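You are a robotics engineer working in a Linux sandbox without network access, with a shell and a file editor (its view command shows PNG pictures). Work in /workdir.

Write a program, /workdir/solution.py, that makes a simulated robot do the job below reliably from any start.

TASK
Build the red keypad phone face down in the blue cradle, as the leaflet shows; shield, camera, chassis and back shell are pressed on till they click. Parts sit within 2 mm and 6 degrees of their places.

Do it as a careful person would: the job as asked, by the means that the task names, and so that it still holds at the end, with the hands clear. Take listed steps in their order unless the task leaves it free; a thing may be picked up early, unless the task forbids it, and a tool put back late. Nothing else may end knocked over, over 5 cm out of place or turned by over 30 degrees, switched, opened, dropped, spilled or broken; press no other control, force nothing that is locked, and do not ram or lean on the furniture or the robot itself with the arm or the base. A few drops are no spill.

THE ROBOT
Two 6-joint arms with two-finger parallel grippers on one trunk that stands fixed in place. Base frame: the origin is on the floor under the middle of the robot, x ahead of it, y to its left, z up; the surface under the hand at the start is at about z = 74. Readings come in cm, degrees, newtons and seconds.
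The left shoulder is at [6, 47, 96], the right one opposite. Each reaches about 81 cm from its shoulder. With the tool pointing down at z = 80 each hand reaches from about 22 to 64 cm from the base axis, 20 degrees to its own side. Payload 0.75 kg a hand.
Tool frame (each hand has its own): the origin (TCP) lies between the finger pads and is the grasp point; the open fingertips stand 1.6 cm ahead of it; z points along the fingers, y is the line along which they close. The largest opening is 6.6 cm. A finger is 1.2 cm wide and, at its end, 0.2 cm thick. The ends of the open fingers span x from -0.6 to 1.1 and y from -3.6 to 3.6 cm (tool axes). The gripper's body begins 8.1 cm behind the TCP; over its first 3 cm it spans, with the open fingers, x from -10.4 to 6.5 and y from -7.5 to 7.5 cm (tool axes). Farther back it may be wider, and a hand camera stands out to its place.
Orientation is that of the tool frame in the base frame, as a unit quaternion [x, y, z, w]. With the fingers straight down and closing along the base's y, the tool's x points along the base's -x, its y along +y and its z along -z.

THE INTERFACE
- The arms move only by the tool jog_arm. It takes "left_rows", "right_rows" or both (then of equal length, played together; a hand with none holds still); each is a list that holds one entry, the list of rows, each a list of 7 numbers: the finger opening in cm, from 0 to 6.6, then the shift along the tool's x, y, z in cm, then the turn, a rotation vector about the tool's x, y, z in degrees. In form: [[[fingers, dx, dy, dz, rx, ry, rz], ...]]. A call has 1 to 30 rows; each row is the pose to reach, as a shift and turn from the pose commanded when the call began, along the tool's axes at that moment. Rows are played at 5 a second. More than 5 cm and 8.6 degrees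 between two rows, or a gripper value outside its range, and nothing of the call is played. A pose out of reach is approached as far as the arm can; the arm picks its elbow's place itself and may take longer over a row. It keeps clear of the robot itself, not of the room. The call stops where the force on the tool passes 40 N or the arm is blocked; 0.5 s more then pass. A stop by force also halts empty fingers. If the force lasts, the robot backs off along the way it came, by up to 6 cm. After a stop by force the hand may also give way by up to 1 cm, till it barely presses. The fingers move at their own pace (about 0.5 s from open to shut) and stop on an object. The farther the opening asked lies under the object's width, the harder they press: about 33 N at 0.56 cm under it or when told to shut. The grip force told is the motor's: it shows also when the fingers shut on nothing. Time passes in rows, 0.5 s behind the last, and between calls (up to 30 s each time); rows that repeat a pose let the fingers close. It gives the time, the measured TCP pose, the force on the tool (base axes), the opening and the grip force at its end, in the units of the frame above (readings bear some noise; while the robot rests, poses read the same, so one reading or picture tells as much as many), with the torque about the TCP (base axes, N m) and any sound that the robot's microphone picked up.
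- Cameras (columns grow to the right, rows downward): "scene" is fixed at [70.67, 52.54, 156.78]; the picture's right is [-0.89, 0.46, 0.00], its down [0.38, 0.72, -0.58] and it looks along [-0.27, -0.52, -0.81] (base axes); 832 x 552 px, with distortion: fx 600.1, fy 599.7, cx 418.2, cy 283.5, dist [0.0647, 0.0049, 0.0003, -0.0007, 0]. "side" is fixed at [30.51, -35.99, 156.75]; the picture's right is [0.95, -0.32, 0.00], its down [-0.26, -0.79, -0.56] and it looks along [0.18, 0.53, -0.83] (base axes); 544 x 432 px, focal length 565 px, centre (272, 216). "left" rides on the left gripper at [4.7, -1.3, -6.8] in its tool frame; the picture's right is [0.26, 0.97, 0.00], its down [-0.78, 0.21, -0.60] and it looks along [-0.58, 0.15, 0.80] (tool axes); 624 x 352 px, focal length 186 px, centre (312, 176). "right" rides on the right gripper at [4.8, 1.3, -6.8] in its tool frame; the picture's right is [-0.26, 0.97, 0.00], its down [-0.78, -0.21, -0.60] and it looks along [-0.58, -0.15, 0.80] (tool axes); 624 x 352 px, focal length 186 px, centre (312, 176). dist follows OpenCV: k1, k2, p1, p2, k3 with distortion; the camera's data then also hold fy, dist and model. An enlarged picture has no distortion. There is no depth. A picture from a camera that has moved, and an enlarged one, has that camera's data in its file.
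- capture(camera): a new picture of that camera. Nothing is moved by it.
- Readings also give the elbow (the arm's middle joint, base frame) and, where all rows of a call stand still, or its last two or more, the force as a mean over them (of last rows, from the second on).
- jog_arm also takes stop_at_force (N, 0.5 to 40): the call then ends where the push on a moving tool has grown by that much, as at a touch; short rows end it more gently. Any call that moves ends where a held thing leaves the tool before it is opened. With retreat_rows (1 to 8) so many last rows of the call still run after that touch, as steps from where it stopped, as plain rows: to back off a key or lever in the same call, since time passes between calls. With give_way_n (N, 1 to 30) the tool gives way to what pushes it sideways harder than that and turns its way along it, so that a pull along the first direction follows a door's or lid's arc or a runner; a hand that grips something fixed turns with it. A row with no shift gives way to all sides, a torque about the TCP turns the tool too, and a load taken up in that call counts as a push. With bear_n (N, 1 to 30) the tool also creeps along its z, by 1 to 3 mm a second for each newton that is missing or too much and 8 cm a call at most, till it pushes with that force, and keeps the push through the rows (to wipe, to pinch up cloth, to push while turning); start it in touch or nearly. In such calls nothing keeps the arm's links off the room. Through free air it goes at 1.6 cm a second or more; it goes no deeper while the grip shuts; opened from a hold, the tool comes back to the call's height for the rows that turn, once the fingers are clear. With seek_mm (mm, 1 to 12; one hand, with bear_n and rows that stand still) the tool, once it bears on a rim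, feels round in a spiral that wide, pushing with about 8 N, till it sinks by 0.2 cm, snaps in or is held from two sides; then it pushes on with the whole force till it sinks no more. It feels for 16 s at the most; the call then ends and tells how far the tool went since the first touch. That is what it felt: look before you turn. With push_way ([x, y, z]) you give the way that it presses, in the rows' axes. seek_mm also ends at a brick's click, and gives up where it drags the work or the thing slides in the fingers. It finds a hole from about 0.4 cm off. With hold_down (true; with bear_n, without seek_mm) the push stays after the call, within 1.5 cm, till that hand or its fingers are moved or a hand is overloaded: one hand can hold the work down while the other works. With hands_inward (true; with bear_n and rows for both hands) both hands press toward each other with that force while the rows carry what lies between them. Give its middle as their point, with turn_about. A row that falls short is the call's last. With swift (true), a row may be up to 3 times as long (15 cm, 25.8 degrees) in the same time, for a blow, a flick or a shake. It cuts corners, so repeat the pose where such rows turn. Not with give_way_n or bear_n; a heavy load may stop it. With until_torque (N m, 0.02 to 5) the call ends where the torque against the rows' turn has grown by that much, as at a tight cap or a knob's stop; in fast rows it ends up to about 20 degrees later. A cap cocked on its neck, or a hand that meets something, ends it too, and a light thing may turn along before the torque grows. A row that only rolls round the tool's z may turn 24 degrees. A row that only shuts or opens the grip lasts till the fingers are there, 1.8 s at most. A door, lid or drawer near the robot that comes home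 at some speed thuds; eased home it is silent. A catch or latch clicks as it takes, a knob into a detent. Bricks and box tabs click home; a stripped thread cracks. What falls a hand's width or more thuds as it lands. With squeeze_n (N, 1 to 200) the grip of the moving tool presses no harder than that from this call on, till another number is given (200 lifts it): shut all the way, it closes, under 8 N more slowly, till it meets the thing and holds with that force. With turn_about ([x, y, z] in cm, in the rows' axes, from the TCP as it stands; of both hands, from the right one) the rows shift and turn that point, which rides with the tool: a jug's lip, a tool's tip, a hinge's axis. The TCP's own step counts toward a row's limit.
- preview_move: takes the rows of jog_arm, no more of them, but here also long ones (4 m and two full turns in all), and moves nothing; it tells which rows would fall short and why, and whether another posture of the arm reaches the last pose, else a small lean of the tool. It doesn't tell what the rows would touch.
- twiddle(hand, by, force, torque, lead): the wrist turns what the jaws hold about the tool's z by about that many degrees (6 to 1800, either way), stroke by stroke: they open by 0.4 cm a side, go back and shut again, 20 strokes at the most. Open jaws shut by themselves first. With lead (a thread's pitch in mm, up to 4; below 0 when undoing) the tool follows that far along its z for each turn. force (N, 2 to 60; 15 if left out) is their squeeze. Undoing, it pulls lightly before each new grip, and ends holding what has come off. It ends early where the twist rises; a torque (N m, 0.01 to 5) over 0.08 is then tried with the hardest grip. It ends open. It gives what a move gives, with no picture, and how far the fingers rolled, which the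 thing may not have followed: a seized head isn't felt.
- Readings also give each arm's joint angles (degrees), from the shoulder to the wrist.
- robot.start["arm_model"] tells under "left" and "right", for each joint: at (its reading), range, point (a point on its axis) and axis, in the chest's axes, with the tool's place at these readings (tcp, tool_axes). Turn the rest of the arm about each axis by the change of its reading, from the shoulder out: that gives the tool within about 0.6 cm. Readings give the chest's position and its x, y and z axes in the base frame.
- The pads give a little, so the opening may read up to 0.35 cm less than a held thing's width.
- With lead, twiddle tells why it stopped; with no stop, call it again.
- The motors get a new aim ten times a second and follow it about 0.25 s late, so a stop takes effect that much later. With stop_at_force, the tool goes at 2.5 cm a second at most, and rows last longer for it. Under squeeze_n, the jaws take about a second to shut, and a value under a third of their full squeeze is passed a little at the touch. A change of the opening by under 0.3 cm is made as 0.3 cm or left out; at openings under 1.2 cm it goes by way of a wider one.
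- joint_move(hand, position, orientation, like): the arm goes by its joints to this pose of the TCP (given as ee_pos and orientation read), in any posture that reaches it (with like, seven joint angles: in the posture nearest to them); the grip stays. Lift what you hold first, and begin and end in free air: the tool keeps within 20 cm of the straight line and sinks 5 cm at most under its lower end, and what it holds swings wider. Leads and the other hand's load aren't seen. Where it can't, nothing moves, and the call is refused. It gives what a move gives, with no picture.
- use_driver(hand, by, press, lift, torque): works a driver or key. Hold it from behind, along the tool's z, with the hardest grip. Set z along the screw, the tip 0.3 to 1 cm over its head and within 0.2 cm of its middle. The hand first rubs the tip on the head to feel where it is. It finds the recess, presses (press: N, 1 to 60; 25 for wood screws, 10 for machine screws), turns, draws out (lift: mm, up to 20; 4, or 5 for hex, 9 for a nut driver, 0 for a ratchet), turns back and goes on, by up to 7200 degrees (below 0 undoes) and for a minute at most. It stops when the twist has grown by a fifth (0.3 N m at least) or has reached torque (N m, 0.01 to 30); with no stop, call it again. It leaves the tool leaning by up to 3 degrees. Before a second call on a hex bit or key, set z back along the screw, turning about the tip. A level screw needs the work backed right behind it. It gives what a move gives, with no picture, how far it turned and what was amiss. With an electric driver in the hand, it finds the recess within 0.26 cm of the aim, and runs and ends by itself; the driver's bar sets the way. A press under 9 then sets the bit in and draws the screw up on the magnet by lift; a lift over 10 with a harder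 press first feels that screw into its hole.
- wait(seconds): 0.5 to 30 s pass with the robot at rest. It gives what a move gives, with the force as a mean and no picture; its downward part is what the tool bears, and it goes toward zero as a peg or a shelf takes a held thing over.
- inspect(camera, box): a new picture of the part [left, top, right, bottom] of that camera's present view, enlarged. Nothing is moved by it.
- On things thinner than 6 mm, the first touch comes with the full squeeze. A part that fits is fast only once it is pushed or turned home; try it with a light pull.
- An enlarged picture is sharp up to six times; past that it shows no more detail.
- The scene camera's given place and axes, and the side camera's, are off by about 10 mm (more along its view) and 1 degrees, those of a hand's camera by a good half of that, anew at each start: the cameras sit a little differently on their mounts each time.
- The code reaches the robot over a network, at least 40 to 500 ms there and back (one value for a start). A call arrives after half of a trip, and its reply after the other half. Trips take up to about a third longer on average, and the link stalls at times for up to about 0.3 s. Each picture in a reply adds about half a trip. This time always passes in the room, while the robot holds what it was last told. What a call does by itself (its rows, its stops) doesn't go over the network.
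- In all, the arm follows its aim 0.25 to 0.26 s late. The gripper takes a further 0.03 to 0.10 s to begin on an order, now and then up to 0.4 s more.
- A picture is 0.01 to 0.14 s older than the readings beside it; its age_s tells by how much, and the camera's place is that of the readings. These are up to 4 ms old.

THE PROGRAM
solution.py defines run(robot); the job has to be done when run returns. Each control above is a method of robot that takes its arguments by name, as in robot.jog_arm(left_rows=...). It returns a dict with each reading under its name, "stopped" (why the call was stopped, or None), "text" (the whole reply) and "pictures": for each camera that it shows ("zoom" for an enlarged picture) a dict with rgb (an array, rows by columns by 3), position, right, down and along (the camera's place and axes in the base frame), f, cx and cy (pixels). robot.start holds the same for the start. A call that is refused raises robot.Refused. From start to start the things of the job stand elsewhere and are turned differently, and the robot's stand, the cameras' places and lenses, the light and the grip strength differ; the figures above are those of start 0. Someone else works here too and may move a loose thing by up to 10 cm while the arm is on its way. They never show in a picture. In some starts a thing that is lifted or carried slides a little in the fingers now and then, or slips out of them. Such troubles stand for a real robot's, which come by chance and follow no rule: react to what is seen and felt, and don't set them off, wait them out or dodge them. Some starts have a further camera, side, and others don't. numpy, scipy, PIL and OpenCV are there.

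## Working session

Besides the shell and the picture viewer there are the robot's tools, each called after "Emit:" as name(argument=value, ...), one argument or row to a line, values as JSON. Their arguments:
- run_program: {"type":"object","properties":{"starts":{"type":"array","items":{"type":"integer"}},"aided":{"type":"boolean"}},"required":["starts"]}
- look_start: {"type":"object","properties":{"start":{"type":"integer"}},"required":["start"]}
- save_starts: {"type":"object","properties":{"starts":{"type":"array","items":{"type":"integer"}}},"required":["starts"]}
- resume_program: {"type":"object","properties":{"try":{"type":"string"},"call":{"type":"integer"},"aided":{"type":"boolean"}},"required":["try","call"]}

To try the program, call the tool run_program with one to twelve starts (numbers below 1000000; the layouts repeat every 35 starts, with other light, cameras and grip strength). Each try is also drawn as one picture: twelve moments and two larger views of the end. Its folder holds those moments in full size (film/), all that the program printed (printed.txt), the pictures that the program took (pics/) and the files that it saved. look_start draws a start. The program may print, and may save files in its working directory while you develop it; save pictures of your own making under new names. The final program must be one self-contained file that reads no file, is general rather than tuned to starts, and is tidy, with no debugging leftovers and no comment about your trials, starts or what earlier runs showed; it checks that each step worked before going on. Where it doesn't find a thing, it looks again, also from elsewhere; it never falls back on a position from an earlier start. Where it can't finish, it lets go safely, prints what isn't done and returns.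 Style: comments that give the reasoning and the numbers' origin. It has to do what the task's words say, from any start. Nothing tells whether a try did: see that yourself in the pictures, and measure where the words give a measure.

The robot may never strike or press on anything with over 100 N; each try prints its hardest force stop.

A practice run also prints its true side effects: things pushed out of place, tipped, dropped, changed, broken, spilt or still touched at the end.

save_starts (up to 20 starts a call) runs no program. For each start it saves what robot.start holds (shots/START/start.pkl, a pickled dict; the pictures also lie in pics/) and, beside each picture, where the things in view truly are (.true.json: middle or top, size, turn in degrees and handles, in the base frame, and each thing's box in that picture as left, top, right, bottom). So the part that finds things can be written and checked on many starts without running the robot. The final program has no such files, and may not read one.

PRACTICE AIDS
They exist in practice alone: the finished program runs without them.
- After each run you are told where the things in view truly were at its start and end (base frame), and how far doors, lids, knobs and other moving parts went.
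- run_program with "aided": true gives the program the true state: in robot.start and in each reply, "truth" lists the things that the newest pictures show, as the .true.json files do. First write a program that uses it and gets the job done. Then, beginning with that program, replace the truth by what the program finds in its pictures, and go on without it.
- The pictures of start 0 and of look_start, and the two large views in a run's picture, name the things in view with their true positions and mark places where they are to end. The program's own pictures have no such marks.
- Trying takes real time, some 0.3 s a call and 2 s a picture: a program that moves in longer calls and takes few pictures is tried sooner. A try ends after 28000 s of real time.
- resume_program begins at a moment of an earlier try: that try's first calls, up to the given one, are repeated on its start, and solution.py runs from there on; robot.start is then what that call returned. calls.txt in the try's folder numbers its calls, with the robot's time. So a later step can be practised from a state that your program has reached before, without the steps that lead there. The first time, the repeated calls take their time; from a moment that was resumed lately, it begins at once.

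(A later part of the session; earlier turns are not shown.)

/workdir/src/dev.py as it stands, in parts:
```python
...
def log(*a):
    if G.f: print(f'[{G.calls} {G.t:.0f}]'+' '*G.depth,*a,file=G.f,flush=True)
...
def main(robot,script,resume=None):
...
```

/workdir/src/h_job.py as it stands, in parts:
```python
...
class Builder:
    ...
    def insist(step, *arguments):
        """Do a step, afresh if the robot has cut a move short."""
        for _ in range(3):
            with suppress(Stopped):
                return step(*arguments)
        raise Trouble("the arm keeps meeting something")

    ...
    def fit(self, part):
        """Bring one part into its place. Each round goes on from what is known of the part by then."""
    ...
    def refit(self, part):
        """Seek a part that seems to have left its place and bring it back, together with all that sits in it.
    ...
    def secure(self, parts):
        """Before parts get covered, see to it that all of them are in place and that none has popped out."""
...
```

```bash
cd /workdir && cat src/b_models.py src/c_vision.py
```

```text
from a_geometry import *

# ------------------------------------------------------------------ models
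# Sizes are in cm, measured in enlarged hand-camera pictures from several sides. Each part's origin is under
# its middle, with x toward the phone's top. The scene's origin is on the table under the cradle's middle.

# Colour of a level face in the usual light, how far its brightness may stray (metal mirrors the room),
# and how far its tint may stray if that is more than usual (the board is speckled with solder).
PAINTS = {
    "table": ((151, 152, 147), 0.35), "mat": ((128, 150, 165), 0.3), "blue": ((52, 81, 140), 0.3),
    "red": ((137, 47, 42), 0.3), "green": ((48, 85, 55), 0.3, 0.27), "grey": ((75, 77, 79), 0.3),
    "black": ((33, 33, 33), 0.45), "chip": ((38, 39, 39), 0.4), "key": ((59, 60, 60), 0.4),
    "finger": ((38, 38, 38), 0.5), "white": ((203, 200, 190), 0.3), "label": ((187, 185, 180), 0.3),
    "yellow": ((187, 156, 32), 0.3), "gold": ((168, 123, 45), 0.35), "orange": ((163, 119, 16), 0.4),
    "brass": ((142, 106, 39), 0.6), "steel": ((135, 134, 127), 0.7), "guide": ((108, 110, 108), 0.6),
    "glass": ((69, 84, 94), 0.4), "scarlet": ((157, 44, 38), 0.3), "leaf": ((41, 115, 55), 0.3),
    "azure": ((47, 89, 164), 0.35), "hole": ((50, 58, 65), 0.8), "lens": ((33, 33, 37), 0.7)}
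SIDES = (1, -1)
MAT, STAND, FILM = 0.4, 1.1, 0.003
# The low blocks on the mats that the parts are laid out on: x, y, length, width.
STANDS = {"housing": (6.5, 10.0, 12.6, 4.2), "display": (-6.0, 26.8, 5.2, 2.8), "keypad": (-6.0, 10.0, 4.4, 3.2),
          "earpiece": (-6.0, 20.75, 1.1, 0.7), "microphone": (-6.0, -18.45, 0.9, 0.7), "board": (6.5, -10.0, 11.6, 3.5),
          "shield": (-6.0, -13.35, 2.0, 1.4), "camera": (4.55, -26.25, 1.4, 0.7), "buzzer": (-6.0, -8.25, 1.4, 0.7),
          "chassis": (6.5, 19.0, 12.6, 4.2), "loudspeaker": (4.5, 26.8, 2.2, 0.8), "lamp": (-6.0, 16.05, 1.4, 0.7),
          "battery": (-6.0, -24.2, 5.6, 2.4), "shell": (6.5, -19.0, 12.6, 4.2)}


def block(x, y, long, wide, bottom, top, paint, corner=0, **more):
    return prism(oblong(x, y, long, wide, corner), bottom, top, paint, **more)


def disc(x, y, across, bottom, top, paint, **more):
    return prism(circle(x, y, across), bottom, top, paint, **more)


def patch(x, y, long, wide, height, paint, **more):
    return marking(oblong(x, y, long, wide), height, paint, **more)


def spot(x, y, across, height, paint, **more):
    return marking(circle(x, y, across), height, paint, **more)


def frame(outer, inner, bottom, top, paint, **more):
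    """A wall between two outlines, as convex pieces."""
    return [prism(np.array([outer[k - 1], outer[k], inner[k], inner[k - 1]]), bottom, top, paint, **more)
            for k in range(len(outer))]


def fence(x, y, long, wide, bottom, top, paint, thick=0.16):
    return frame(oblong(x, y, long + 2 * thick, wide + 2 * thick), oblong(x, y, long, wide), bottom, top, paint, trust=0.3)


def ring(x, y, across, bottom, top, paint):
    return frame(circle(x, y, across + 0.32), circle(x, y, across), bottom, top, paint, trust=0.3)


def bench():
    top = 1.39
    solids = [block(0, 0, 16.364, 8.750, 0, top, "blue", 0.572),
              marking(np.array([[8.079, 0], [7.130, 0.921], [7.128, -0.915]]), top, "white")]
    for a in SIDES:
        solids += [block(a * 6.515, 0, 0.491, 3.203, top, top + 0.362, "guide", trust=0.1),
                   block(1.983, a * 18.215, 23.562, 23.569, 0, MAT, "mat", 0.796),
                   disc(-1.295, a * 7.402, 0.568, MAT, MAT + 0.065, "steel"),
                   disc(12.838, a * 29.041, 0.567, MAT, MAT + 0.067, "steel")]
        for b in SIDES:
            solids += [block(a * 4.613, b * 3.025, 1.211, 0.456, top, top + 0.357, "guide", trust=0.1),
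                       disc(a * 7.427, b * 3.601, 0.561, top, top + 0.094, "steel")]
    return solids + [block(*stand, MAT, STAND, "mat", trust=0.15) for stand in STANDS.values()]


def housing():
    floor = 0.134
    return [*frame(oblong(0, 0, 12.4, 5.4, 0.687), oblong(0, 0, 12.0, 5.0, 0.5), 0, 0.347, "red"),
            *frame(oblong(0, 0, 12.0, 5.0), oblong(-2.901, 0, 3.796, 3.998), 0, floor, "red"),
            patch(2.002, 0, 4.473, 3.484, floor, "glass", trust=0.3),
            *fence(2.008, 0, 5.1, 4.1, floor, floor + 0.2, "red"),
            *fence(5.282, 0, 1.0, 1.9, floor, floor + 0.2, "red"),
            *fence(-5.570, 0, 0.8, 1.3, floor, floor + 0.2, "red"),
            *[patch(5.304, 0.201 * k, 0.403, 0.101, floor, "key") for k in range(-2, 3)],
            spot(-5.592, 0, 0.1, floor, "key"),
            *[solid for x, y in ((5.398, 1.915), (-5.401, 1.824)) for solid in (
                disc(x, y, 0.596, floor, 0.594, "red", trust=0.3),
                prism(circle(x, y, 0.34), 0.6, 1.0, "red", circle(x, y, 0.15), trust=0.1))],
            *[block(a * 4.850, b * 2.448, 0.6, 0.16, floor, 0.586, "red", trust=0.1) for a in SIDES for b in SIDES],
            *[block(a * 5.949, -1.300, 0.16, 0.5, floor, 0.597, "red", trust=0.1) for a in SIDES]]


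def display():
    top = 0.407
    return [block(0, 0, 5.0, 4.0, 0, top, "steel"), patch(-1.85, 0, 1.3, 2.202, top, "orange"),
            patch(0.997, 0, 1.205, 2.605, top, "label", trust=0.3)]


def keypad():
    top, dots = 0.556, {(2, 1): "scarlet", (2, -1): "leaf"}
    return [block(0, 0, 4.2, 4.4, 0.173, top, "white"), block(0, 0, 3.7, 3.9, 0, 0.15, "key", trust=0),
            *[spot(0.753 * i, 1.302 * j, 0.398, top, dots.get((i, j), "key")) for i in range(-2, 3) for j in (-1, 0, 1)]]


def earpiece():
    top = 0.4
    return [block(0, 0, 0.9, 1.8, 0, top, "black"), patch(0, 0, 0.617, 0.914, top, "steel"),
            *[patch(0, a * 0.682, 0.618, 0.178, top, "gold") for a in SIDES]]


def microphone():
    top = 0.39
    return [block(0, 0, 0.7, 1.2, 0, top, "azure"), spot(0, 0, 0.436, top, "gold")]


def board():
    top = 0.091
    holes = ((5.425, 1.915), (-5.405, 1.811))
    return [block(0, 0, 11.4, 4.7, 0, top, "green"),
            *[solid for x, y in holes for solid in (spot(x, y, 0.600, top, "gold"), spot(x, y, 0.38, top + FILM, "hole", trust=0))],
            *fence(4.826, 0.0, 1.273, 1.280, top, top + 0.178, "black", 0.11),
            *ring(-4.705, -1.298, 1.275, top, top + 0.170, "black"),
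            prism(oblong(-2.789, 0, 1.472, 2.276), top, top + 0.238, "chip", oblong(-2.833, 0, 1.355, 2.125)),
            block(0.707, 0, 2.627, 1.817, top, top + 0.352, "steel", trust=0.5),
            block(-5.435, 0, 0.545, 0.749, top, top + 0.301, "steel", trust=0.3),
            block(3.215, -0.894, 0.390, 1.193, top, top + 0.312, "black", trust=0.3),
            *[patch(3.159, -0.897 + 0.351 * k, 0.336, 0.225, top + 0.341, "gold", trust=0.5) for k in (-1, 0, 1)]]


def shield():
    top = 0.363
    return [block(0, 0, 1.8, 2.6, 0, top, "steel"),
            *[spot(a * 0.501, 0.601 * k, 0.104, top, "black") for a in SIDES for k in (-1.5, -0.5, 0.5, 1.5)]]


def camera():
    body, top = 0.539, 0.975
    return [block(0, 0, 1.2, 1.2, 0, body, "black"), disc(0, 0, 0.807, body, top - 0.1, "black"),
            disc(0, 0, 0.681, top - 0.1, top, "black", trust=0.3), spot(0, 0, 0.668, top, "steel", trust=0.5),
            spot(0, 0, 0.492, top + FILM, "lens", trust=0.5)]


def buzzer():
    top = 0.324
    return [disc(0, 0, 1.19, 0, top, "brass"), spot(0, 0, 0.827, top, "chip")]


def chassis():
    top = 0.924
    return [block(0, 0, 12.4, 5.4, 0, top, "grey", 0.689), patch(4.809, 0, 1.494, 1.496, top, "hole", trust=0.3),
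            patch(0.208, 0, 3.612, 3.010, top, "label"),
            *[patch(2.965, -0.853 + 0.351 * k, 0.315, 0.213, top, "gold") for k in (-1, 0, 1)],
            *fence(0.408, 0, 5.5, 3.7, top, top + 0.127, "grey"),
            *ring(4.704, 1.612, 1.3, top, top + 0.181, "grey"), *ring(-4.293, 0, 2.1, top, top + 0.172, "grey"),
            *[block(x, a * 2.45, 0.6, 0.15, top, top + 0.2, "grey", trust=0.1) for x in (3.42, -4.02) for a in SIDES]]


def loudspeaker():
    top = 0.488
    return [disc(0, 0, 2.0, 0, top, "black"), spot(0, 0, 1.251, top, "steel")]


def lamp():
    top = 0.534
    return [disc(0, 0, 1.2, 0, top, "white"), spot(0, 0, 0.476, top, "yellow")]


def battery():
    top = 0.524
    return [block(0, 0, 5.4, 3.6, 0, top, "yellow"), patch(2.452, 0, 0.396, 3.510, top, "chip"),
            patch(-1.983, 0, 0.802, 2.757, top, "label"),
            *[patch(2.517, -0.845 + 0.353 * k, 0.363, 0.226, top + FILM, "gold", trust=0.5) for k in (-1, 0, 1)]]


def shell():
    top = 0.750
    return [block(0, 0, 12.4, 5.4, 0, top, "red", 0.700), spot(4.732, 1.615, 0.741, top, "label"),
            spot(4.827, 0, 1.119, top, "steel"), spot(4.818, 0, 0.841, top + FILM, "chip"),
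            *[patch(-4.300 + 0.302 * k, 0, 0.100, wide, top, "key") for k, wide in zip(range(-2, 3), (1.0, 1.6, 1.8, 1.6, 1.0))]]


def finger(side=1):
    """The finger on that side of the tool's y axis, in the tool's frame, with the jaws shut."""
    def section(z):
        back = 1.587 - z
        far, near = -0.187 - 0.361 * back, 0.821 + 0.199 * back
        inner, outer = -0.005 + 0.100 * back, 0.165 + 0.439 * back
        return np.array([[far, side * inner, z], [near, side * inner, z], [near, side * outer, z], [far, side * outer, z]])
    return [Solid(section(-2.5), section(1.602), "finger"), Solid(section(-6.0), section(-2.5), "finger", trust=0)]
from a_geometry import *
from b_models import *

# ------------------------------------------------------------------ vision


def tones(rgb):
    """Log colours as (brightness, two tints). Exposure and colour cast only add a constant to them,
    and shade changes mainly the first; the tints, which are steadier, count 2.5 times."""
    mix = np.array([[1 / 3, 1 / 3, 1 / 3], [1.25, 0, -1.25], [-0.72, 1.44, -0.72]], np.float32)
    return np.log(np.asarray(rgb, np.float32) + 12) @ mix.T


PAINT_NAMES = list(PAINTS)
PAINT_TONES = tones([PAINTS[name][0] for name in PAINT_NAMES])
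PAINT_SLACK = np.array([(*PAINTS[name][1:], 0.13)[:2] for name in PAINT_NAMES])


def shaded(paints, upward):
    """Expected tones of painted faces: the light comes from above, so walls look about 0.65 as bright."""
    expected = PAINT_TONES[paints]
    expected[..., 0] += 0.42 * (np.clip(upward, -0.5, 1) - 1)
    return expected


class Picture:
    def __init__(self, shot, whole=True):
        self.rgb, self.whole = shot["rgb"], whole
        self.f, self.centre = shot["f"], np.array([shot["cx"], shot["cy"]]) - 0.5
        self.size = np.array(self.rgb.shape[1::-1])
        axes = Rotation.from_matrix(np.c_[shot["right"], shot["down"], shot["along"]]).as_matrix()
        self.read_pose = pose(axes, shot["position"])
        self.soft = cv2.GaussianBlur(self.rgb.astype(np.float32), (0, 0), 0.7)

    def pixels(self, points):
        """Where points, given in the camera's frame, show."""
        return self.centre + self.f * points[..., :2] / np.maximum(points[..., 2:], 1e-3)

    def rays(self, pixels):
        return np.c_[(pixels - self.centre) / self.f, np.ones(len(pixels))]

    def inside(self, pixels, border=0):
        return np.all((pixels >= border) & (pixels <= self.size - 1 - border), -1)

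    def colours(self, pixels):
        pixels = pixels.astype(np.float32)
        if not pixels.size:
            return np.zeros(pixels.shape[:-1] + (3,), np.float32)
        return cv2.remap(self.soft, pixels[..., 0], pixels[..., 1], cv2.INTER_LINEAR, borderMode=cv2.BORDER_REPLICATE)


class Hits:
    """What rays from the camera meet first: depth, thing, solid, paint and the face's normal."""

    def __init__(self, things, camera, rays):
        n = len(rays)
        self.depth, self.normal = np.full(n, np.inf), np.tile(UP, (n, 1))
        self.thing, self.solid = np.full(n, -1), np.full(n, -1)
        self.paint = np.full(n, PAINT_NAMES.index("table"))
        directions = unit(rays)
        for k, thing in enumerate(things):
            view = inverse(thing.pose) @ camera
            eye, R = view[:3, 3], view[:3, :3]
            middles = (thing.middles - eye) @ R
            # A ray can only hit a solid whose bounding sphere it meets.
            near = (directions @ middles.T) ** 2 >= np.sum(middles ** 2, 1) - thing.radii ** 2
            for j in np.flatnonzero(near.any(0)):
                solid, which = thing.solids[j], np.flatnonzero(near[:, j])
                depth, face = solid.pierce(eye, rays[which] @ R.T)
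                first = depth < self.depth[which]
                which = which[first]
                self.depth[which], self.thing[which], self.solid[which] = depth[first], k, j
                self.paint[which] = PAINT_NAMES.index(solid.paint)
                self.normal[which] = solid.normals[face[first]] @ thing.pose[:3, :3].T
        self.tones = shaded(self.paint, self.normal[:, 2])


class Edges:
    """Points on the edges that a picture should show, each with the colour step expected across it."""

    def __init__(self, picture, camera, things, used, spacing=6.0, most=500):
        self.picture = picture
        found = [self._spread(things[k], k, camera, spacing, most) for k in used]
        self.thing, self.edge, self.solid, self.along, self.point, self.way = map(np.concatenate, zip(*found))
        self.project(camera, things)
        n = len(self.thing)
        sides = np.vstack([self.pixel + side * self.across for side in (-1.3, 1.3, -3.0, 3.0)])
        hits = Hits(things, camera, picture.rays(sides))
        depth, tone = hits.depth.reshape(4, n), hits.tones.reshape(4, n, 3)
        own = ((hits.thing.reshape(4, n) == self.thing) & (hits.solid.reshape(4, n) == self.solid))[:2]
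        margin = 0.05 + 6 * self.seen[:, 2] / picture.f
        in_view = own.any(0) & (depth[:2].min(0) > self.seen[:, 2] - margin)
        self.step = tone[1] - tone[0]
        self.slack = PAINT_SLACK[hits.paint, 0].reshape(4, n)[:2].max(0)
        # Next to another edge the step is smeared: there it counts less.
        crowded = length(tone[2] - tone[0]) + length(tone[3] - tone[1])
        trust = np.array([things[k].solids[j].trust for k, j in zip(self.thing, self.solid)])
        self.weight = trust * np.clip(length(self.step), 0, 1) * np.where(crowded > 0.5 * length(self.step), 0.3, 1)
        self.keep(in_view & (length(self.step) > 0.2) & (trust > 0))

    def _spread(self, thing, k, camera, spacing, most):
        picture, view = self.picture, inverse(camera) @ thing.pose
        ends = carry(view, thing.ends)
        facing = np.einsum("efi,ei->ef", thing.edge_normals @ view[:3, :3].T, ends[:, 0]) < 0
        shown = np.where(thing.smooth, facing[:, 0] != facing[:, 1], facing.any(1))
        # Cut each edge to the picture's four borders.
        lo, hi = (4 - picture.centre) / picture.f, (picture.size - 5 - picture.centre) / picture.f
        inward = ends @ np.array([[1, 0, -lo[0]], [-1, 0, hi[0]], [0, 1, -lo[1]], [0, -1, hi[1]]]).T
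        a, b = inward[:, 0], inward[:, 1]
        cut = a / np.where(a == b, 1e-9, a - b)
        first, last = np.where(a < 0, cut, 0).max(1), np.where(b < 0, cut, 1).min(1)
        shown &= (first < last) & ~((a < 0) & (b < 0)).any(1)
        span = ends[:, 1] - ends[:, 0]
        pixels = length(picture.pixels(ends[:, 0] + last[:, None] * span)
                        - picture.pixels(ends[:, 0] + first[:, None] * span)) * shown
        total = np.cumsum(pixels)
        # Small things get closer points, so that their short edges have some.
        spacing = max(min(spacing, max(total[-1] / 120, 2.0)), total[-1] / most)
        marks = np.arange(spacing / 2, total[-1], spacing)
        edge = np.searchsorted(total, marks)
        along = last[edge] - (last - first)[edge] * (total[edge] - marks) / pixels[edge]
        way = thing.ends[edge, 1] - thing.ends[edge, 0]
        return np.full(len(edge), k), edge, thing.edge_solid[edge], along, \
            thing.ends[edge, 0] + along[:, None] * way, unit(way)

    def keep(self, which):
        for name, value in vars(self).items():
            if isinstance(value, np.ndarray):
                setattr(self, name, value[which])

    def project(self, camera, things):
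        poses = np.array([thing.pose for thing in things])[self.thing]
        self.world = np.einsum("nij,nj->ni", poses[:, :3, :3], self.point) + poses[:, :3, 3]
        self.seen = carry(inverse(camera), self.world)
        self.pixel = self.picture.pixels(self.seen)
        way = np.einsum("nij,nj->ni", poses[:, :3, :3], self.way) @ camera[:3, :3]
        tangent = unit(self.picture.pixels(self.seen + 0.01 * way) - self.pixel)
        self.across = np.c_[tangent[:, 1], -tangent[:, 0]]
        # Pixels that the edge moves across itself for 1 cm of the point's motion along each scene axis.
        depth = self.seen[:, 2:]
        gain = np.c_[self.across, -np.sum(self.across * self.seen[:, :2], 1, keepdims=True) / depth]
        self.gain = (gain * self.picture.f / depth) @ camera[:3, :3].T

    def leverage(self, about):
        """Pixels across for a nudge (cm and degrees) of the points about a place."""
        return np.c_[self.gain, np.cross(self.world - about, self.gain) * np.pi / 180]

    def likeness(self, step):
        """1 where a colour step is the expected one, 0 where it is absent or another one."""
        expected = np.broadcast_to(self.step[:, None], step.shape).copy()
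        slack = self.slack[:, None]
        expected[..., 0] = np.clip(step[..., 0], expected[..., 0] - slack, expected[..., 0] + slack)
        power = np.maximum(np.sum(expected ** 2, -1), 0.04)
        share = np.sum(step * expected, -1) / power
        aside = np.sum((step - share[..., None] * expected) ** 2, -1) / power
        return np.clip(1.8 * share, 0, 1) * np.clip(2.6 - share, 0.15, 1) * np.exp(-3 * aside)

    def search(self, reach):
        """Candidates for each edge within reach pixels: their offsets and how well they match."""
        offsets = np.arange(-reach - 2, reach + 3)
        line = self.pixel[:, None] + offsets[:, None] * self.across[:, None]
        tangent = np.c_[-self.across[:, 1], self.across[:, 0]][:, None]
        colour = sum(self.picture.colours(line + t * tangent) for t in (-1.2, 0, 1.2)) / 3
        tone = tones(colour)
        match = self.likeness(tone[:, 4:] - tone[:, :-4])
        slope = length(colour[:, 2:] - colour[:, :-2])
        before, here, after = slope[:, :-2], slope[:, 1:-1], slope[:, 2:]
        peak = (here >= before) & (here > after) & self.picture.inside(line[:, 2:-2], 2)
        fine = np.clip((after - before) / (2 * np.maximum(2 * here - before - after, 1e-3)), -0.5, 0.5)
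        match = match * peak * np.clip(here / 8, 0, 1)
        best = np.argsort(-match, 1)[:, :4]
        return np.take_along_axis(offsets[2:-2] + fine, best, 1), np.take_along_axis(match, best, 1)
```

```bash
cd /workdir && cat > solution.py <<'EOF'
import sys; sys.path.insert(0,'/workdir/src')
import dev
def script(B):
    P={p.name:p for p in B.scene.parts}
    try:
        B.refit(P['chassis']); dev.log('A done')
        B.secure([P[n] for n in ('chassis','loudspeaker','lamp','battery')]); dev.log('B done')
        B.fit(P['shell']); P['shell'].fitted=True
        B.secure([P['shell']]); dev.log('C done')
        B.refit(P['shell']); dev.log('D done')
    except dev.Trouble as t: print('TROUBLE',t); dev.log('TROUBLE',t)
    B.insist(B.finish)
def run(robot): dev.main(robot,script,'/workdir/runs/037_start42/state_1375.pkl')
EOF
```

```text
(no output)
```

Emit:
resume_program(
  try="037_start42",
  call=1375,
)

```text
start 42: the program ran to its end; ended at 1738 s after 87 calls; force stops 0; side effects: none; picture: runs/039_start42/film.png
truly, at the start (base frame, cm): front housing middle [58.0, 12.0, 75.6], turned -90.0 degrees; display module middle [45.5, 28.8, 75.3], turned -90.0 degrees; rubber keypad middle [45.5, 12.0, 75.4], turned -90.0 degrees; earpiece capsule middle [49.3, 18.4, 74.6], turned -64.0 degrees; blue microphone middle [44.9, -17.9, 74.6], turned -103.0 degrees; green main board middle [58.0, -8.0, 75.3], turned -90.0 degrees; brass buzzer motor middle [43.9, -8.3, 74.6], turned -92.0 degrees; round loudspeaker middle [57.6, 27.5, 74.7], turned -74.0 degrees; white torch lamp middle [45.5, 18.0, 75.4], turned -90.0 degrees; yellow battery middle [44.7, -22.2, 75.4], turned -95.0 degrees; processor shield middle [48.4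, -14.8, 74.6], turned -99.0 degrees; camera module middle [52.0, -24.0, 74.9], turned -75.0 degrees; grey chassis middle [58.0, 21.0, 75.7], turned -90.0 degrees; red back shell middle [58.0, -17.0, 75.5], turned -90.0 degrees; stage clip middle [45.3, -36.0, 75.8], turned -90.0 degrees; stage clip middle [45.3, -41.5, 75.8], turned -90.0 degrees
truly, at the end (base frame, cm): front housing middle [51.5, 2.0, 75.9], turned -90.0 degrees; display module middle [53.5, 2.0, 75.8], turned -90.0 degrees; rubber keypad middle [48.6, 2.0, 75.7], turned -90.0 degrees; earpiece capsule middle [56.8, 2.1, 75.8], turned -90.0 degrees; blue microphone middle [45.9, 2.0, 75.8], turned -90.0 degrees; green main board middle [51.5, 2.0, 76.2], turned -90.0 degrees; brass buzzer motor middle [46.8, 0.7, 76.3], turned -62.0 degrees; round loudspeaker middle [47.2, 2.0, 77.0], turned -10.0 degrees; white torch lamp middle [56.2, 3.6, 77.0], turned 165.0 degrees; yellow battery middle [51.9, 2.0, 77.0], turned -91.0 degrees; processor shield middle [48.7, 2.0, 76.3], turned -90.0 degrees; camera module middle [56.3, 2.0, 76.6], turned -90.0 degrees; grey chassis middle [51.5, 2.0, 76.3], turned -90.0 degrees; red back shell middle [51.5, 2.0, 77.1], turned -90.0 degrees; stage clip middle [45.3, -41.5, 75.8], turned -90.0 degrees; stage clip middle [45.3, -36.0, 75.8], turned -90.0 degrees
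calls 1462 t 1738 real 135 cpu 21 stops [] fitted 14
```

```bash
cd /workdir && grep -v -E "edge want|straight miss|\] +grip" runs/039_start42/log.txt | cut -c1-220 | head -90
```

```text
[1375 0] REFIT chassis True [ 0.17 -0.14  0.01 -0.71 -0.01  0.69]
[1375 0]  ===== housing
[1375 0]   hunt housing
[1377 1634]    fit#1 r agr0.69 inn [-0.01 -0.    0.02 -0.02 -0.01 -0.05] 
[1378 1634]     resting housing [-0.18  0.09  2.33] 2.38(-0.21 -0.03 1.75 h-1.2 t0.0) 2.16(-0.22 -0.15 1.72 h-2.0 t3.6) 1.74(0.84 -0.01 1.75 h-177.8 t0.0)
[1378 1634]     resting housing [-0.21 -0.03  2.66] 2.24(-0.21 -0.03 1.75 h-1.5 t0.0) 2.08(-0.25 -0.00 1.78 h1.6 t4.5) 1.65(0.84 -0.02 1.75 h-177.8 t0.0)
[1378 1634]     fit#4 r agr0.76 inn [-0.    0.   -0.   -0.01 -0.01  0.  ] 
[1378 1634]     fit#5 r agr0.77 inn [ 0.    0.   -0.   -0.01 -0.    0.  ] 
[1378 1634]      fit#6 r agr0.77 inn [ 0.    0.   -0.01 -0.01 -0.    0.  ] 
[1378 1634]     settle housing was [-0.04 -0.04  0.08  0.25  0.25 -0.15] 0.81 now 0.81
[1378 1634]    find housing True (-0.01 -0.04 1.40 h-0.1 t0.0)
[1378 1634] refitted chassis [0. 0. 0. 0. 0. 0.]
[1378 1634] A done
[1378 1634] confirm
[1380 1638]  fit#7 r agr0.77 inn [ 0.01  0.01 -0.01 -0.01 -0.06  0.  ] chass0.82 louds0.74 batte0.83
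[1382 1638]   fit#8 r agr0.79 inn [-0.    0.01  0.01 -0.01 -0.04  0.01] chass0.83 louds0.75 batte0.79
[1382 1638]    fit#9 r agr0.79 inn [-0.    0.   -0.   -0.   -0.01  0.  ] chass0.83 louds0.75 batte0.79
[1382 1638]   settle chassis was [ 0.01  0.01  0.    0.    0.02 -0.01] 0.83 now 0.83
[1384 1638]   fit#10 r agr0.73 inn [ 0.    0.    0.01  0.01  0.05 -0.01] chass0.83 louds0.58 batte0.78
[1384 1638]    fit#11 r agr0.75 inn [-0.    0.   -0.    0.   -0.01  0.  ] chass0.83 louds0.68 batte0.77
[1384 1638]   refind loudspeaker [  0.1   -0.05   0.18  -3.76 -12.01  -0.29]
[1384 1638]    fit#12 r agr0.73 inn [-0. -0.  0. -0.  0.  0.] chass0.83 louds0.58 batte0.77
[1384 1638]   settle loudspeaker was [  0.1   -0.07   0.17  -3.75 -12.07   0.  ] 0.68 kept
[1384 1638] confirmed False loudspeaker chassis:0.83[-0.    0.01  0.  ] loudspeaker:0.68[ 0.1  -0.07  0.17] lamp:0.86[ 0.02 -0.01  0.  ] battery:0.77[-0.02 -0.    0.  ]
[1384 1638] REFIT loudspeaker True [  0.1   -0.07   0.17  -3.75 -12.07   0.  ]
[1384 1638]  ===== loudspeaker
[1384 1638]   hunt loudspeaker
[1386 1642]    fit#13 r agr0.76 inn [ 0.01 -0.02 -0.01  0.04  0.02 -0.  ] 
[1387 1642]     resting loudspeaker [-4.26 -0.09  3.09] 0.94(-4.34 -0.07 2.68 h27.5 t0.0) 0.94(-4.34 -0.07 2.68 h-62.1 t0.0) 0.87(-4.48 -0.02 2.88 h109.5 t11.5)
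[1387 1642]     fit#15 r agr0.72 inn [-0.    0.    0.01  0.01  0.02 -0.  ] 
[1387 1642]     fit#16 r agr0.72 inn [-0.    0.01  0.01  0.    0.02  0.  ] 
[1387 1642]      fit#17 r agr0.72 inn [ 0.    0.01  0.02 -0.    0.02  0.  ] 
[1387 1642]     settle loudspeaker was [-0.   -0.03  0.    0.05  0.06  0.  ] 0.69 now 0.67
[1387 1642]    find loudspeaker True (-4.31 -0.06 2.68 h56.4 t0.1)
[1387 1642] refitted loudspeaker [ 0.   -0.03 -0.    0.01  0.01 -0.  ]
[1387 1642] confirm
[1389 1646]  fit#18 r agr0.77 inn [-0.03  0.02 -0.02 -0.03 -0.05 -0.06] chass0.83 louds0.72 batte0.83
[1391 1646]   fit#19 r agr0.77 inn [-0.04 -0.   -0.03  0.06 -0.25  0.  ] chass0.81 louds0.73 batte0.80
[1391 1646]    fit#20 r agr0.77 inn [-0.01  0.   -0.01  0.01 -0.06 -0.02] chass0.81 louds0.74 batte0.80
[1391 1646]   settle lamp was [ 0.01 -0.02 -0.    0.46 -0.02  0.  ] 0.84 now 0.84
[1393 1646]   fit#21 r agr0.79 inn [-0.01  0.01 -0.   -0.03  0.03  0.02] chass0.85 louds0.74 batte0.80
[1393 1646]    fit#22 r agr0.80 inn [ 0.    0.    0.   -0.01  0.02 -0.  ] chass0.85 louds0.75 batte0.81
[1393 1646]   settle battery was [-0.03 -0.    0.    0.44 -0.25  0.51] 0.80 now 0.81
[1393 1646] confirmed True None lamp:0.84[ 0.01 -0.03  0.  ] battery:0.81[-0.02 -0.    0.  ]
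[1393 1646] B done
[1393 1646] ===== shell
[1393 1646]  PICK shell (6.49 -19.03 1.07 h0.1 t0.2) right lean28 camlowFalse room17.3 tip [-5.17  0.    0.42] z0.19 w5.40
[1396 1651]    fit#23 r agr0.76 inn [-0.04 -0.    0.03 -0.12 -0.12 -0.03] 
[1399 1654]    fit#24 r agr0.74 inn [ 0.01  0.04 -0.01 -0.07  0.01 -0.01] shell0.83
[1410 1665]    fit#25 r agr0.68 inn [-0.    0.02  0.01  0.01 -0.02 -0.02] shell0.83 grip [ 0.03 -0.    0.01  0.03  0.11  0.1 ]
[1410 1665]  picked True True gap 5.38 vs plan [-0.04 -0.02 -0.09  0.26 -0.3   0.25]
[1410 1665]  PUT shell (-0.02 -0.04 2.67 h-0.1 t0.2) True room8.9
[1413 1669]    fit#26 r agr0.79 inn [ 0.01 -0.   -0.01 -0.03  0.05  0.01] shell0.83 grip [ 0.01  0.    0.   -0.13  0.02 -0.02]
[1413 1669]   aim [ 0.    0.    2.89 -0.34 -0.1   0.01] raised 0.0
[1416 1671]    fit#27 r agr0.80 inn [ 0.01  0.01  0.02 -0.03 -0.05 -0.  ] shell0.83 grip [ 0.   -0.   -0.01 -0.04 -0.04 -0.02]
[1416 1671]   aim [ 0.03 -0.08  1.06 -0.29  0.24 -0.09] raised -0.0
[1420 1674]    fit#28 r agr0.79 inn [-0.01  0.01 -0.    0.01  0.02 -0.02] shell0.83 grip [ 0.    0.   -0.   -0.01 -0.02 -0.  ]
[1420 1674]   aim [ 0.06  0.16  1.06 -0.69  0.32 -0.21] raised 0.0
[1425 1680]   land [-0.02 -0.    0.06]
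[1432 1687]    fit#29 r agr0.82 inn [-0.01 -0.03 -0.    0.07 -0.01  0.04] 
[1432 1687]     fit#30 r agr0.81 inn [ 0.    0.   -0.   -0.02  0.   -0.  ] 
[1432 1687]    settle shell was [-0.01  0.09  0.11  0.79 -0.04 -0.24] 0.82 now 0.82
[1432 1687]  put done True True (0.02 0.06 2.69 h-0.3 t0.1) off [ 0.04  0.1   0.02  0.08  0.03 -0.21]
[1432 1687]  PRESS shell
[1437 1702]    fit#31 l agr0.82 inn [ 0.02  0.   -0.02 -0.01  0.01  0.02] shell0.84
[1437 1702]     fit#32 l agr0.82 inn [-0.    0.   -0.   -0.   -0.01  0.01] shell0.84
[1437 1702]    settle shell was [-0.01  0.1   0.03  0.04  0.18 -0.13] 0.84 now 0.84
[1446 1714]   bear tip [ 0.19 -0.32  3.6 ] F [-0.6, 0.1, 10.0]
[1447 1716]   bear tip [ 0.15 -0.31  3.56] F [-0.1, -1.8, 17.6]
[1448 1718]   TEXT heard: snap
[1448 1718]   bear tip [ 0.15 -0.3   3.48] F [2.3, -3.3, 18.1]
[1449 1719]   bear tip [ 0.04 -0.35  3.57] F [-2.8, 2.2, 0.6]
[1454 1723]    fit#33 l agr0.82 inn [-0.01 -0.    0.01 -0.07  0.06 -0.02] shell0.85
[1454 1723]     fit#34 l agr0.82 inn [ 0.   -0.   -0.    0.01  0.   -0.01] shell0.84
[1454 1723]    settle shell was [-0.02  0.08  0.   -0.38  0.1  -0.21] 0.85 now 0.84
[1454 1723]  pressed [4, 0] off [-0.02  0.08 -0.   -0.07  0.06 -0.23]
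[1454 1723] confirm
[1456 1726]  fit#35 l agr0.77 inn [ 0.02 -0.06  0.05  0.12  0.04 -0.03] shell0.76
[1458 1726]   fit#36 l agr0.76 inn [ 0.    0.01 -0.02  0.03  0.01 -0.02] shell0.72
[1458 1726]    fit#37 l agr0.76 inn [-0.  0. -0. -0.  0. -0.] shell0.72
[1458 1726]   settle shell was [-0.02  0.06 -0.    0.1  -0.   -0.3 ] 0.72 now 0.72
[1458 1726] confirmed True None shell:0.72[-0.02  0.06 -0.  ]
[1458 1726] C done
[1458 1726] REFIT shell True [-0.02  0.06 -0.    0.22  0.   -0.3 ]
[1458 1726]  ===== housing
[1458 1726]   hunt housing
[1460 1729]    fit#38 l agr0.75 inn [-0.    0.02  0.01 -0.04 -0.   -0.  ] 
[1461 1729]     resting housing [-0.01 -0.04  2.42] 1.55(-0.08 0.14 1.75 h-0.0 t0.0) 1.32(-0.06 0.21 1.75 h179.3 t0.0) 0.93(0.07 1.00 2.02 h-17.0 t11.0)
[1461 1729]     resting housing [-0.08  0.14  2.76] 1.47(-0.06 0.20 1.75 h-0.8 t0.0) 1.26(0.01 -0.19 1.61 h2.2 t3.6) 1.25(-0.10 0.12 1.75 h-179.9 t0.0)
[1461 1729]     fit#41 l agr0.81 inn [ 0.    0.01 -0.   -0.02 -0.01  0.01] 
```

```bash
cd /workdir && cp -r src src_bak6 && awk 'length>120 {c[FILENAME]++} END {for (f in c) print f, c[f]}' src/[a-h]_*.py; awk 'length>120 {print FILENAME":"FNR": "length}' src/[a-h]_*.py | sort -t: -k3 -n | tail -5; python3 -c "import pyflakes" 2>&1; python3 -c "import pycodestyle" 2>&1; grep -n "wrapped\|\.step\b\|def ring\|\.edge\b\|\.along\b" src/[a-h]_*.py | cut -c1-140
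```

```text
src/g_plan.py 6
src/d_arm.py 13
src/h_job.py 9
src/b_models.py 5
src/f_scene.py 13
src/e_space.py 9
src/h_job.py:185: 136
src/d_arm.py:284: 138
src/e_space.py:165: 138
src/f_scene.py:109: 140
src/d_arm.py:295: 141
Traceback (most recent call last):
  File "<string>", line 1, in <module>
    import pyflakes
ModuleNotFoundError: No module named 'pyflakes'
Traceback (most recent call last):
  File "<string>", line 1, in <module>
    import pycodestyle
ModuleNotFoundError: No module named 'pycodestyle'
src/a_geometry.py:126:def wrapped(degrees, period=360):
src/b_models.py:54:def ring(x, y, across, bottom, top, paint):
src/c_vision.py:84:        self.thing, self.edge, self.solid, self.along, self.point, self.way = map(np.concatenate, zip(*found))
src/c_vision.py:93:        self.step = tone[1] - tone[0]
src/c_vision.py:98:        self.weight = trust * np.clip(length(self.step), 0, 1) * np.where(crowded > 0.5 * length(self.step), 0.3, 1)
src/c_vision.py:99:        self.keep(in_view & (length(self.step) > 0.2) & (trust > 0))
src/c_vision.py:150:        expected = np.broadcast_to(self.step[:, None], step.shape).copy()
src/d_arm.py:228:        self.edge(carry(self.tool, TIP) - 0.04 * UP, True, **options)
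src/e_space.py:38:        self.step = np.sqrt(self.size[0] * self.size[1] / np.clip(25 * self.size[0] * self.size[1], 110, 300))
src/e_space.py:41:            counts = [1 if k == axis else max(2, round(self.size[k] / self.step)) for k in range(3)]
src/h_job.py:164:            arm.edge(goal, upright=np.clip(0.6 + 0.3 * repeats, 0.6, 2))
src/h_job.py:171:            arm.edge(carry(tool, TIP) + height * UP, touching=True)
src/h_job.py:303:            arm.edge(carry(tool, TIP), touching=True)
```

```bash
cd /workdir && awk 'length>120 {print FILENAME":"FNR":"$0}' src/[a-h]_*.py | sed 's#src/##' ; cat src/ed.py
```

```text
b_models.py:51:    return frame(oblong(x, y, long + 2 * thick, wide + 2 * thick), oblong(x, y, long, wide), bottom, top, paint, trust=0.3)
b_models.py:99:            *[spot(0.753 * i, 1.302 * j, 0.398, top, dots.get((i, j), "key")) for i in range(-2, 3) for j in (-1, 0, 1)]]
b_models.py:117:            *[solid for x, y in holes for solid in (spot(x, y, 0.600, top, "gold"), spot(x, y, 0.38, top + FILM, "hole", trust=0))],
b_models.py:176:            *[patch(-4.300 + 0.302 * k, 0, 0.100, wide, top, "key") for k, wide in zip(range(-2, 3), (1.0, 1.6, 1.8, 1.6, 1.0))]]
b_models.py:185:        return np.array([[far, side * inner, z], [near, side * inner, z], [near, side * outer, z], [far, side * outer, z]])
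d_arm.py:27:        self.upper, self.fore, self.hand = length(upper), length(points[5] - points[3]), length(model["tcp"] - points[5])
d_arm.py:46:        bend = np.arccos(np.clip((length(wrist) ** 2 - self.upper ** 2 - self.fore ** 2) / (2 * self.upper * self.fore), -1, 1))
d_arm.py:47:        lean = angle(wrist, UP) - np.degrees(np.arctan2(self.fore * np.sin(bend), self.upper + self.fore * np.cos(bend)))
d_arm.py:105:        tools = self._model(joints[..., None, :], self.errors + 1e-3 * np.eye(len(self.errors) + 1, len(self.errors), -1))
d_arm.py:119:            inverse(before) @ nudged(tools, -self._nearness(true - self.errors[6:12])[..., None] * self.leftover) @ inverse(after))
d_arm.py:150:            self.errors = self.errors + self.error_spread @ (rows.T @ (misses * weights).ravel() - self.errors / self.DOUBT ** 2)
d_arm.py:214:            self.heed(self.robot.jog_arm(**{self.hand + "_rows": [[[self.opening, *row] for row in rows.tolist()]]}, **options))
d_arm.py:226:        """Work the fingers, with a fine move that keeps their tips in place and down, and give them their time in a rest."""
d_arm.py:233:        lever = np.sin(np.radians(joints[..., 1] + self.linkage.crank)) + np.sin(np.radians(joints[..., 1] + joints[..., 2]))
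d_arm.py:269:        along = REACH_JITTER * unit(carry(self.command, [0, 0, -self.linkage.hand]) - self.linkage.shoulder) @ command_slopes
d_arm.py:275:            return commanded + shifts @ command_slopes - middle - before + 0.8 * np.exp(-length(shifts) / 1.5)[..., None] * self.jitter
d_arm.py:284:            return -np.mean(length(miss) ** 2 + (0.04 * length(moved @ turn_slopes)) ** 2, 0) - (0.01 * length(shifts)) ** 2 - beyond ** 2
d_arm.py:295:            odds = np.exp(-0.5 * grid ** 2) * (np.exp(-0.5 * ((motion(guesses) + before - self.joints) / (0.06 + 0.15 * usual)) ** 2) + 1e-9)
e_space.py:30:        rim = np.vstack([np.linspace(a, b, int(length(b - a) / step) + 1, False) for a, b in zip(outline, np.roll(outline, 1, 0))])
e_space.py:52:        found += [([mark.middle], [UP], [PAINT_NAMES.index(mark.paint)], [0.02 * self.size[0] * self.size[1]]) for mark in marks]
e_space.py:74:        """Whether the part lies no farther from its place than this, sideways, and about as level and low as that allows.
e_space.py:95:        slants = [np.eye(4)] + [spin(axis, degrees) for axis in (0, 1) for degrees in (-9, -5, 5, 9) if self.size[0] < 1.5]
e_space.py:110:        Part(shield, main, (-2.8, 0, 0.09), 180, clicks=True, hollow=True), Part(camera, main, (4.81, 0, 0.09), 90, clicks=True),
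e_space.py:122:                block(10.5, -36.8, 5, 4, 0, 19, "table"), *[block(26 + k, 0, 20, 90, 0, 2 * k + 1, "table") for k in range(9)]]
e_space.py:152:        reach = (feet[..., :2] - carry(poses, part.middle)[..., None, :2]).astype(np.float32) @ ways.T.astype(np.float32)
e_space.py:165:        rings += [np.linspace(a, b, int(length(b - a) / (0.13 + 0.3 * back)) + 1, False) for a, b in zip(corners, np.roll(corners, 1, 0))]
e_space.py:173:                         lattice([4.3, 6.5], [-2.4, 0, 2.4], [-6.0, -8.1]), lattice([-4, 4], [-4, 4], [-14, -17, -20, -23])])
f_scene.py:74:            for layer in (hits.tones, PAINT_SLACK[hits.paint], np.where(self.open, depth, 0), self.usable, hits.thing > 0))
f_scene.py:77:        self.strange = np.min([misfit(self.seen, np.roll(expected, m, (0, 1)), np.roll(slack, m, (0, 1))) for m in moves], 0)
f_scene.py:93:        peaks = (response == cv2.dilate(response, np.ones((int(across) + 1,) * 2, np.uint8))) & (response > 0.1) & (self.valid > 0)
f_scene.py:109:        areas = part.areas * np.maximum(-np.sum(normals * points, -1), 0) * points[0, :, 2].mean() ** 2 / np.maximum(points[..., 2], 5) ** 3
f_scene.py:123:        leaning = spin(0, DICE.uniform(10, 70, 2 * count) * min(1, 3 / part.size[0])) @ spin(2, DICE.uniform(0, 360, 2 * count))
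f_scene.py:130:            seeds = pose(place=middle + DICE.normal(0, reach, (draws, 3))) @ spin(2, DICE.uniform(0, 360, draws)) @ attitude @ centred
f_scene.py:134:                seeds = np.vstack([nudged(entry[1], some, carry(entry[1], part.middle)) for entry, some in zip(found, steps)])
f_scene.py:140:                step, value = climb(lambda steps: judge(nudged(seed, steps, about), flat)[0], np.zeros(6), doubt, 6, 120)
f_scene.py:187:        _, tool, covariance = max((track(views, start, doubt, reaches) for start in nudged(arm.tool, starts)), key=lambda fit: fit[0])
f_scene.py:263:            tool = self.fit(arm, pictures, *self.align(arm, pictures[0], doubt + wider * spread(np.ones(3), np.full(3, 2)), tries))
f_scene.py:295:        can make it seem larger, and so nearer and askew; the plain reading stands unless the pictures speak against it."""
f_scene.py:326:            (rests, level), (_, margin), _ = Relief(self.things(part), -0.05).rest(part, np.array([part.pose, level]), 0.03)
f_scene.py:383:    rough = max((track(views(shots[::2]), stated @ shift(0, 0, along), doubt, (24, 10, 4)) for along in (0, -0.8, 0.8, -1.8, 1.8)),
g_plan.py:91:        costs = np.where((room > least) & (tilt(tools) > 126), costs + (slant / 50) ** 2 + ((180 - tilt(tools)) / 60) ** 2, np.inf)
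g_plan.py:131:        places, margin, _ = map(np.concatenate, zip(*(self.bare.rest(part, some, 0.03) for some in np.split(places, 10))))
g_plan.py:152:        costs = TURN * lacking + (askew * max(1.5, part.size[0]) / 30) ** 2 + (fall / 0.3) ** 2 + ((pitches - 4) / 37) ** 6
g_plan.py:186:                lean, hold = np.unravel_index(some_of((costs + turning).ravel() / 3 ** (attempt // 2), 70), turning.shape)
g_plan.py:252:        tools = pose(place=point) @ leaning(*lattice(np.arange(0, 360, 15), np.arange(-40, 41, 10)).T) @ pose(place=-aim)
g_plan.py:255:        costs = ((slant - 18) / 15) ** 2 + length(arm.joints_for(tools) - arm.joints) / 100 + whim * DICE.random(len(tools))
h_job.py:102:        views += everywhere * [(point, distance, whim) for distance, whim in ((17, 0), (15, 3)) for point in (*stations, last)]
h_job.py:137:        # The light parts that take others can be knocked out of their places. A cover hides too much of its host to tell.
h_job.py:146:        """Come down to 1.3 cm over a pose, again if need be, till the tool is turned as wanted within so many degrees."""
h_job.py:185:            if not self.check(arm, part) or length(carry(part.pose, part.hull) - carry(planned, part.hull)).max() > 0.25 + 0.02 * width:
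h_job.py:189:                spare = next((s for s in (1.1, 0.8, 0.55) if planner.overlap(planner.roomy, tool[None], [width], s) < 0), SPARE)
h_job.py:199:        if not (width - 0.35 if square else 0.12) < arm.gap < width + 0.08 or (carry(arm.tool, TIP) - carry(tool, TIP))[2] < -0.17:
h_job.py:223:        raised till the fingers have room. Raises Stopped if the hold, the place or the reach is no longer as planned."""
h_job.py:255:                # A flat part sinks too little into its place for the arm to tell, but it is large enough to be seen to fit.
h_job.py:265:        spare = next((s for s in (0.8, 0.55) if planner.overlap(planner.tight, arm.tool[None], [width], s) < -0.03), SPARE)
def sub(path, old, new):
    path='/workdir/src/'+path
    s=open(path).read()
    assert s.count(old)==1, (path, old, s.count(old))
    open(path,'w').write(s.replace(old,new))
def between(path, a, b, new):
    path='/workdir/src/'+path
    s=open(path).read(); i=s.index(a); j=s.index(b,i) if b else len(s)
    open(path,'w').write(s[:i]+new+s[j:])
```

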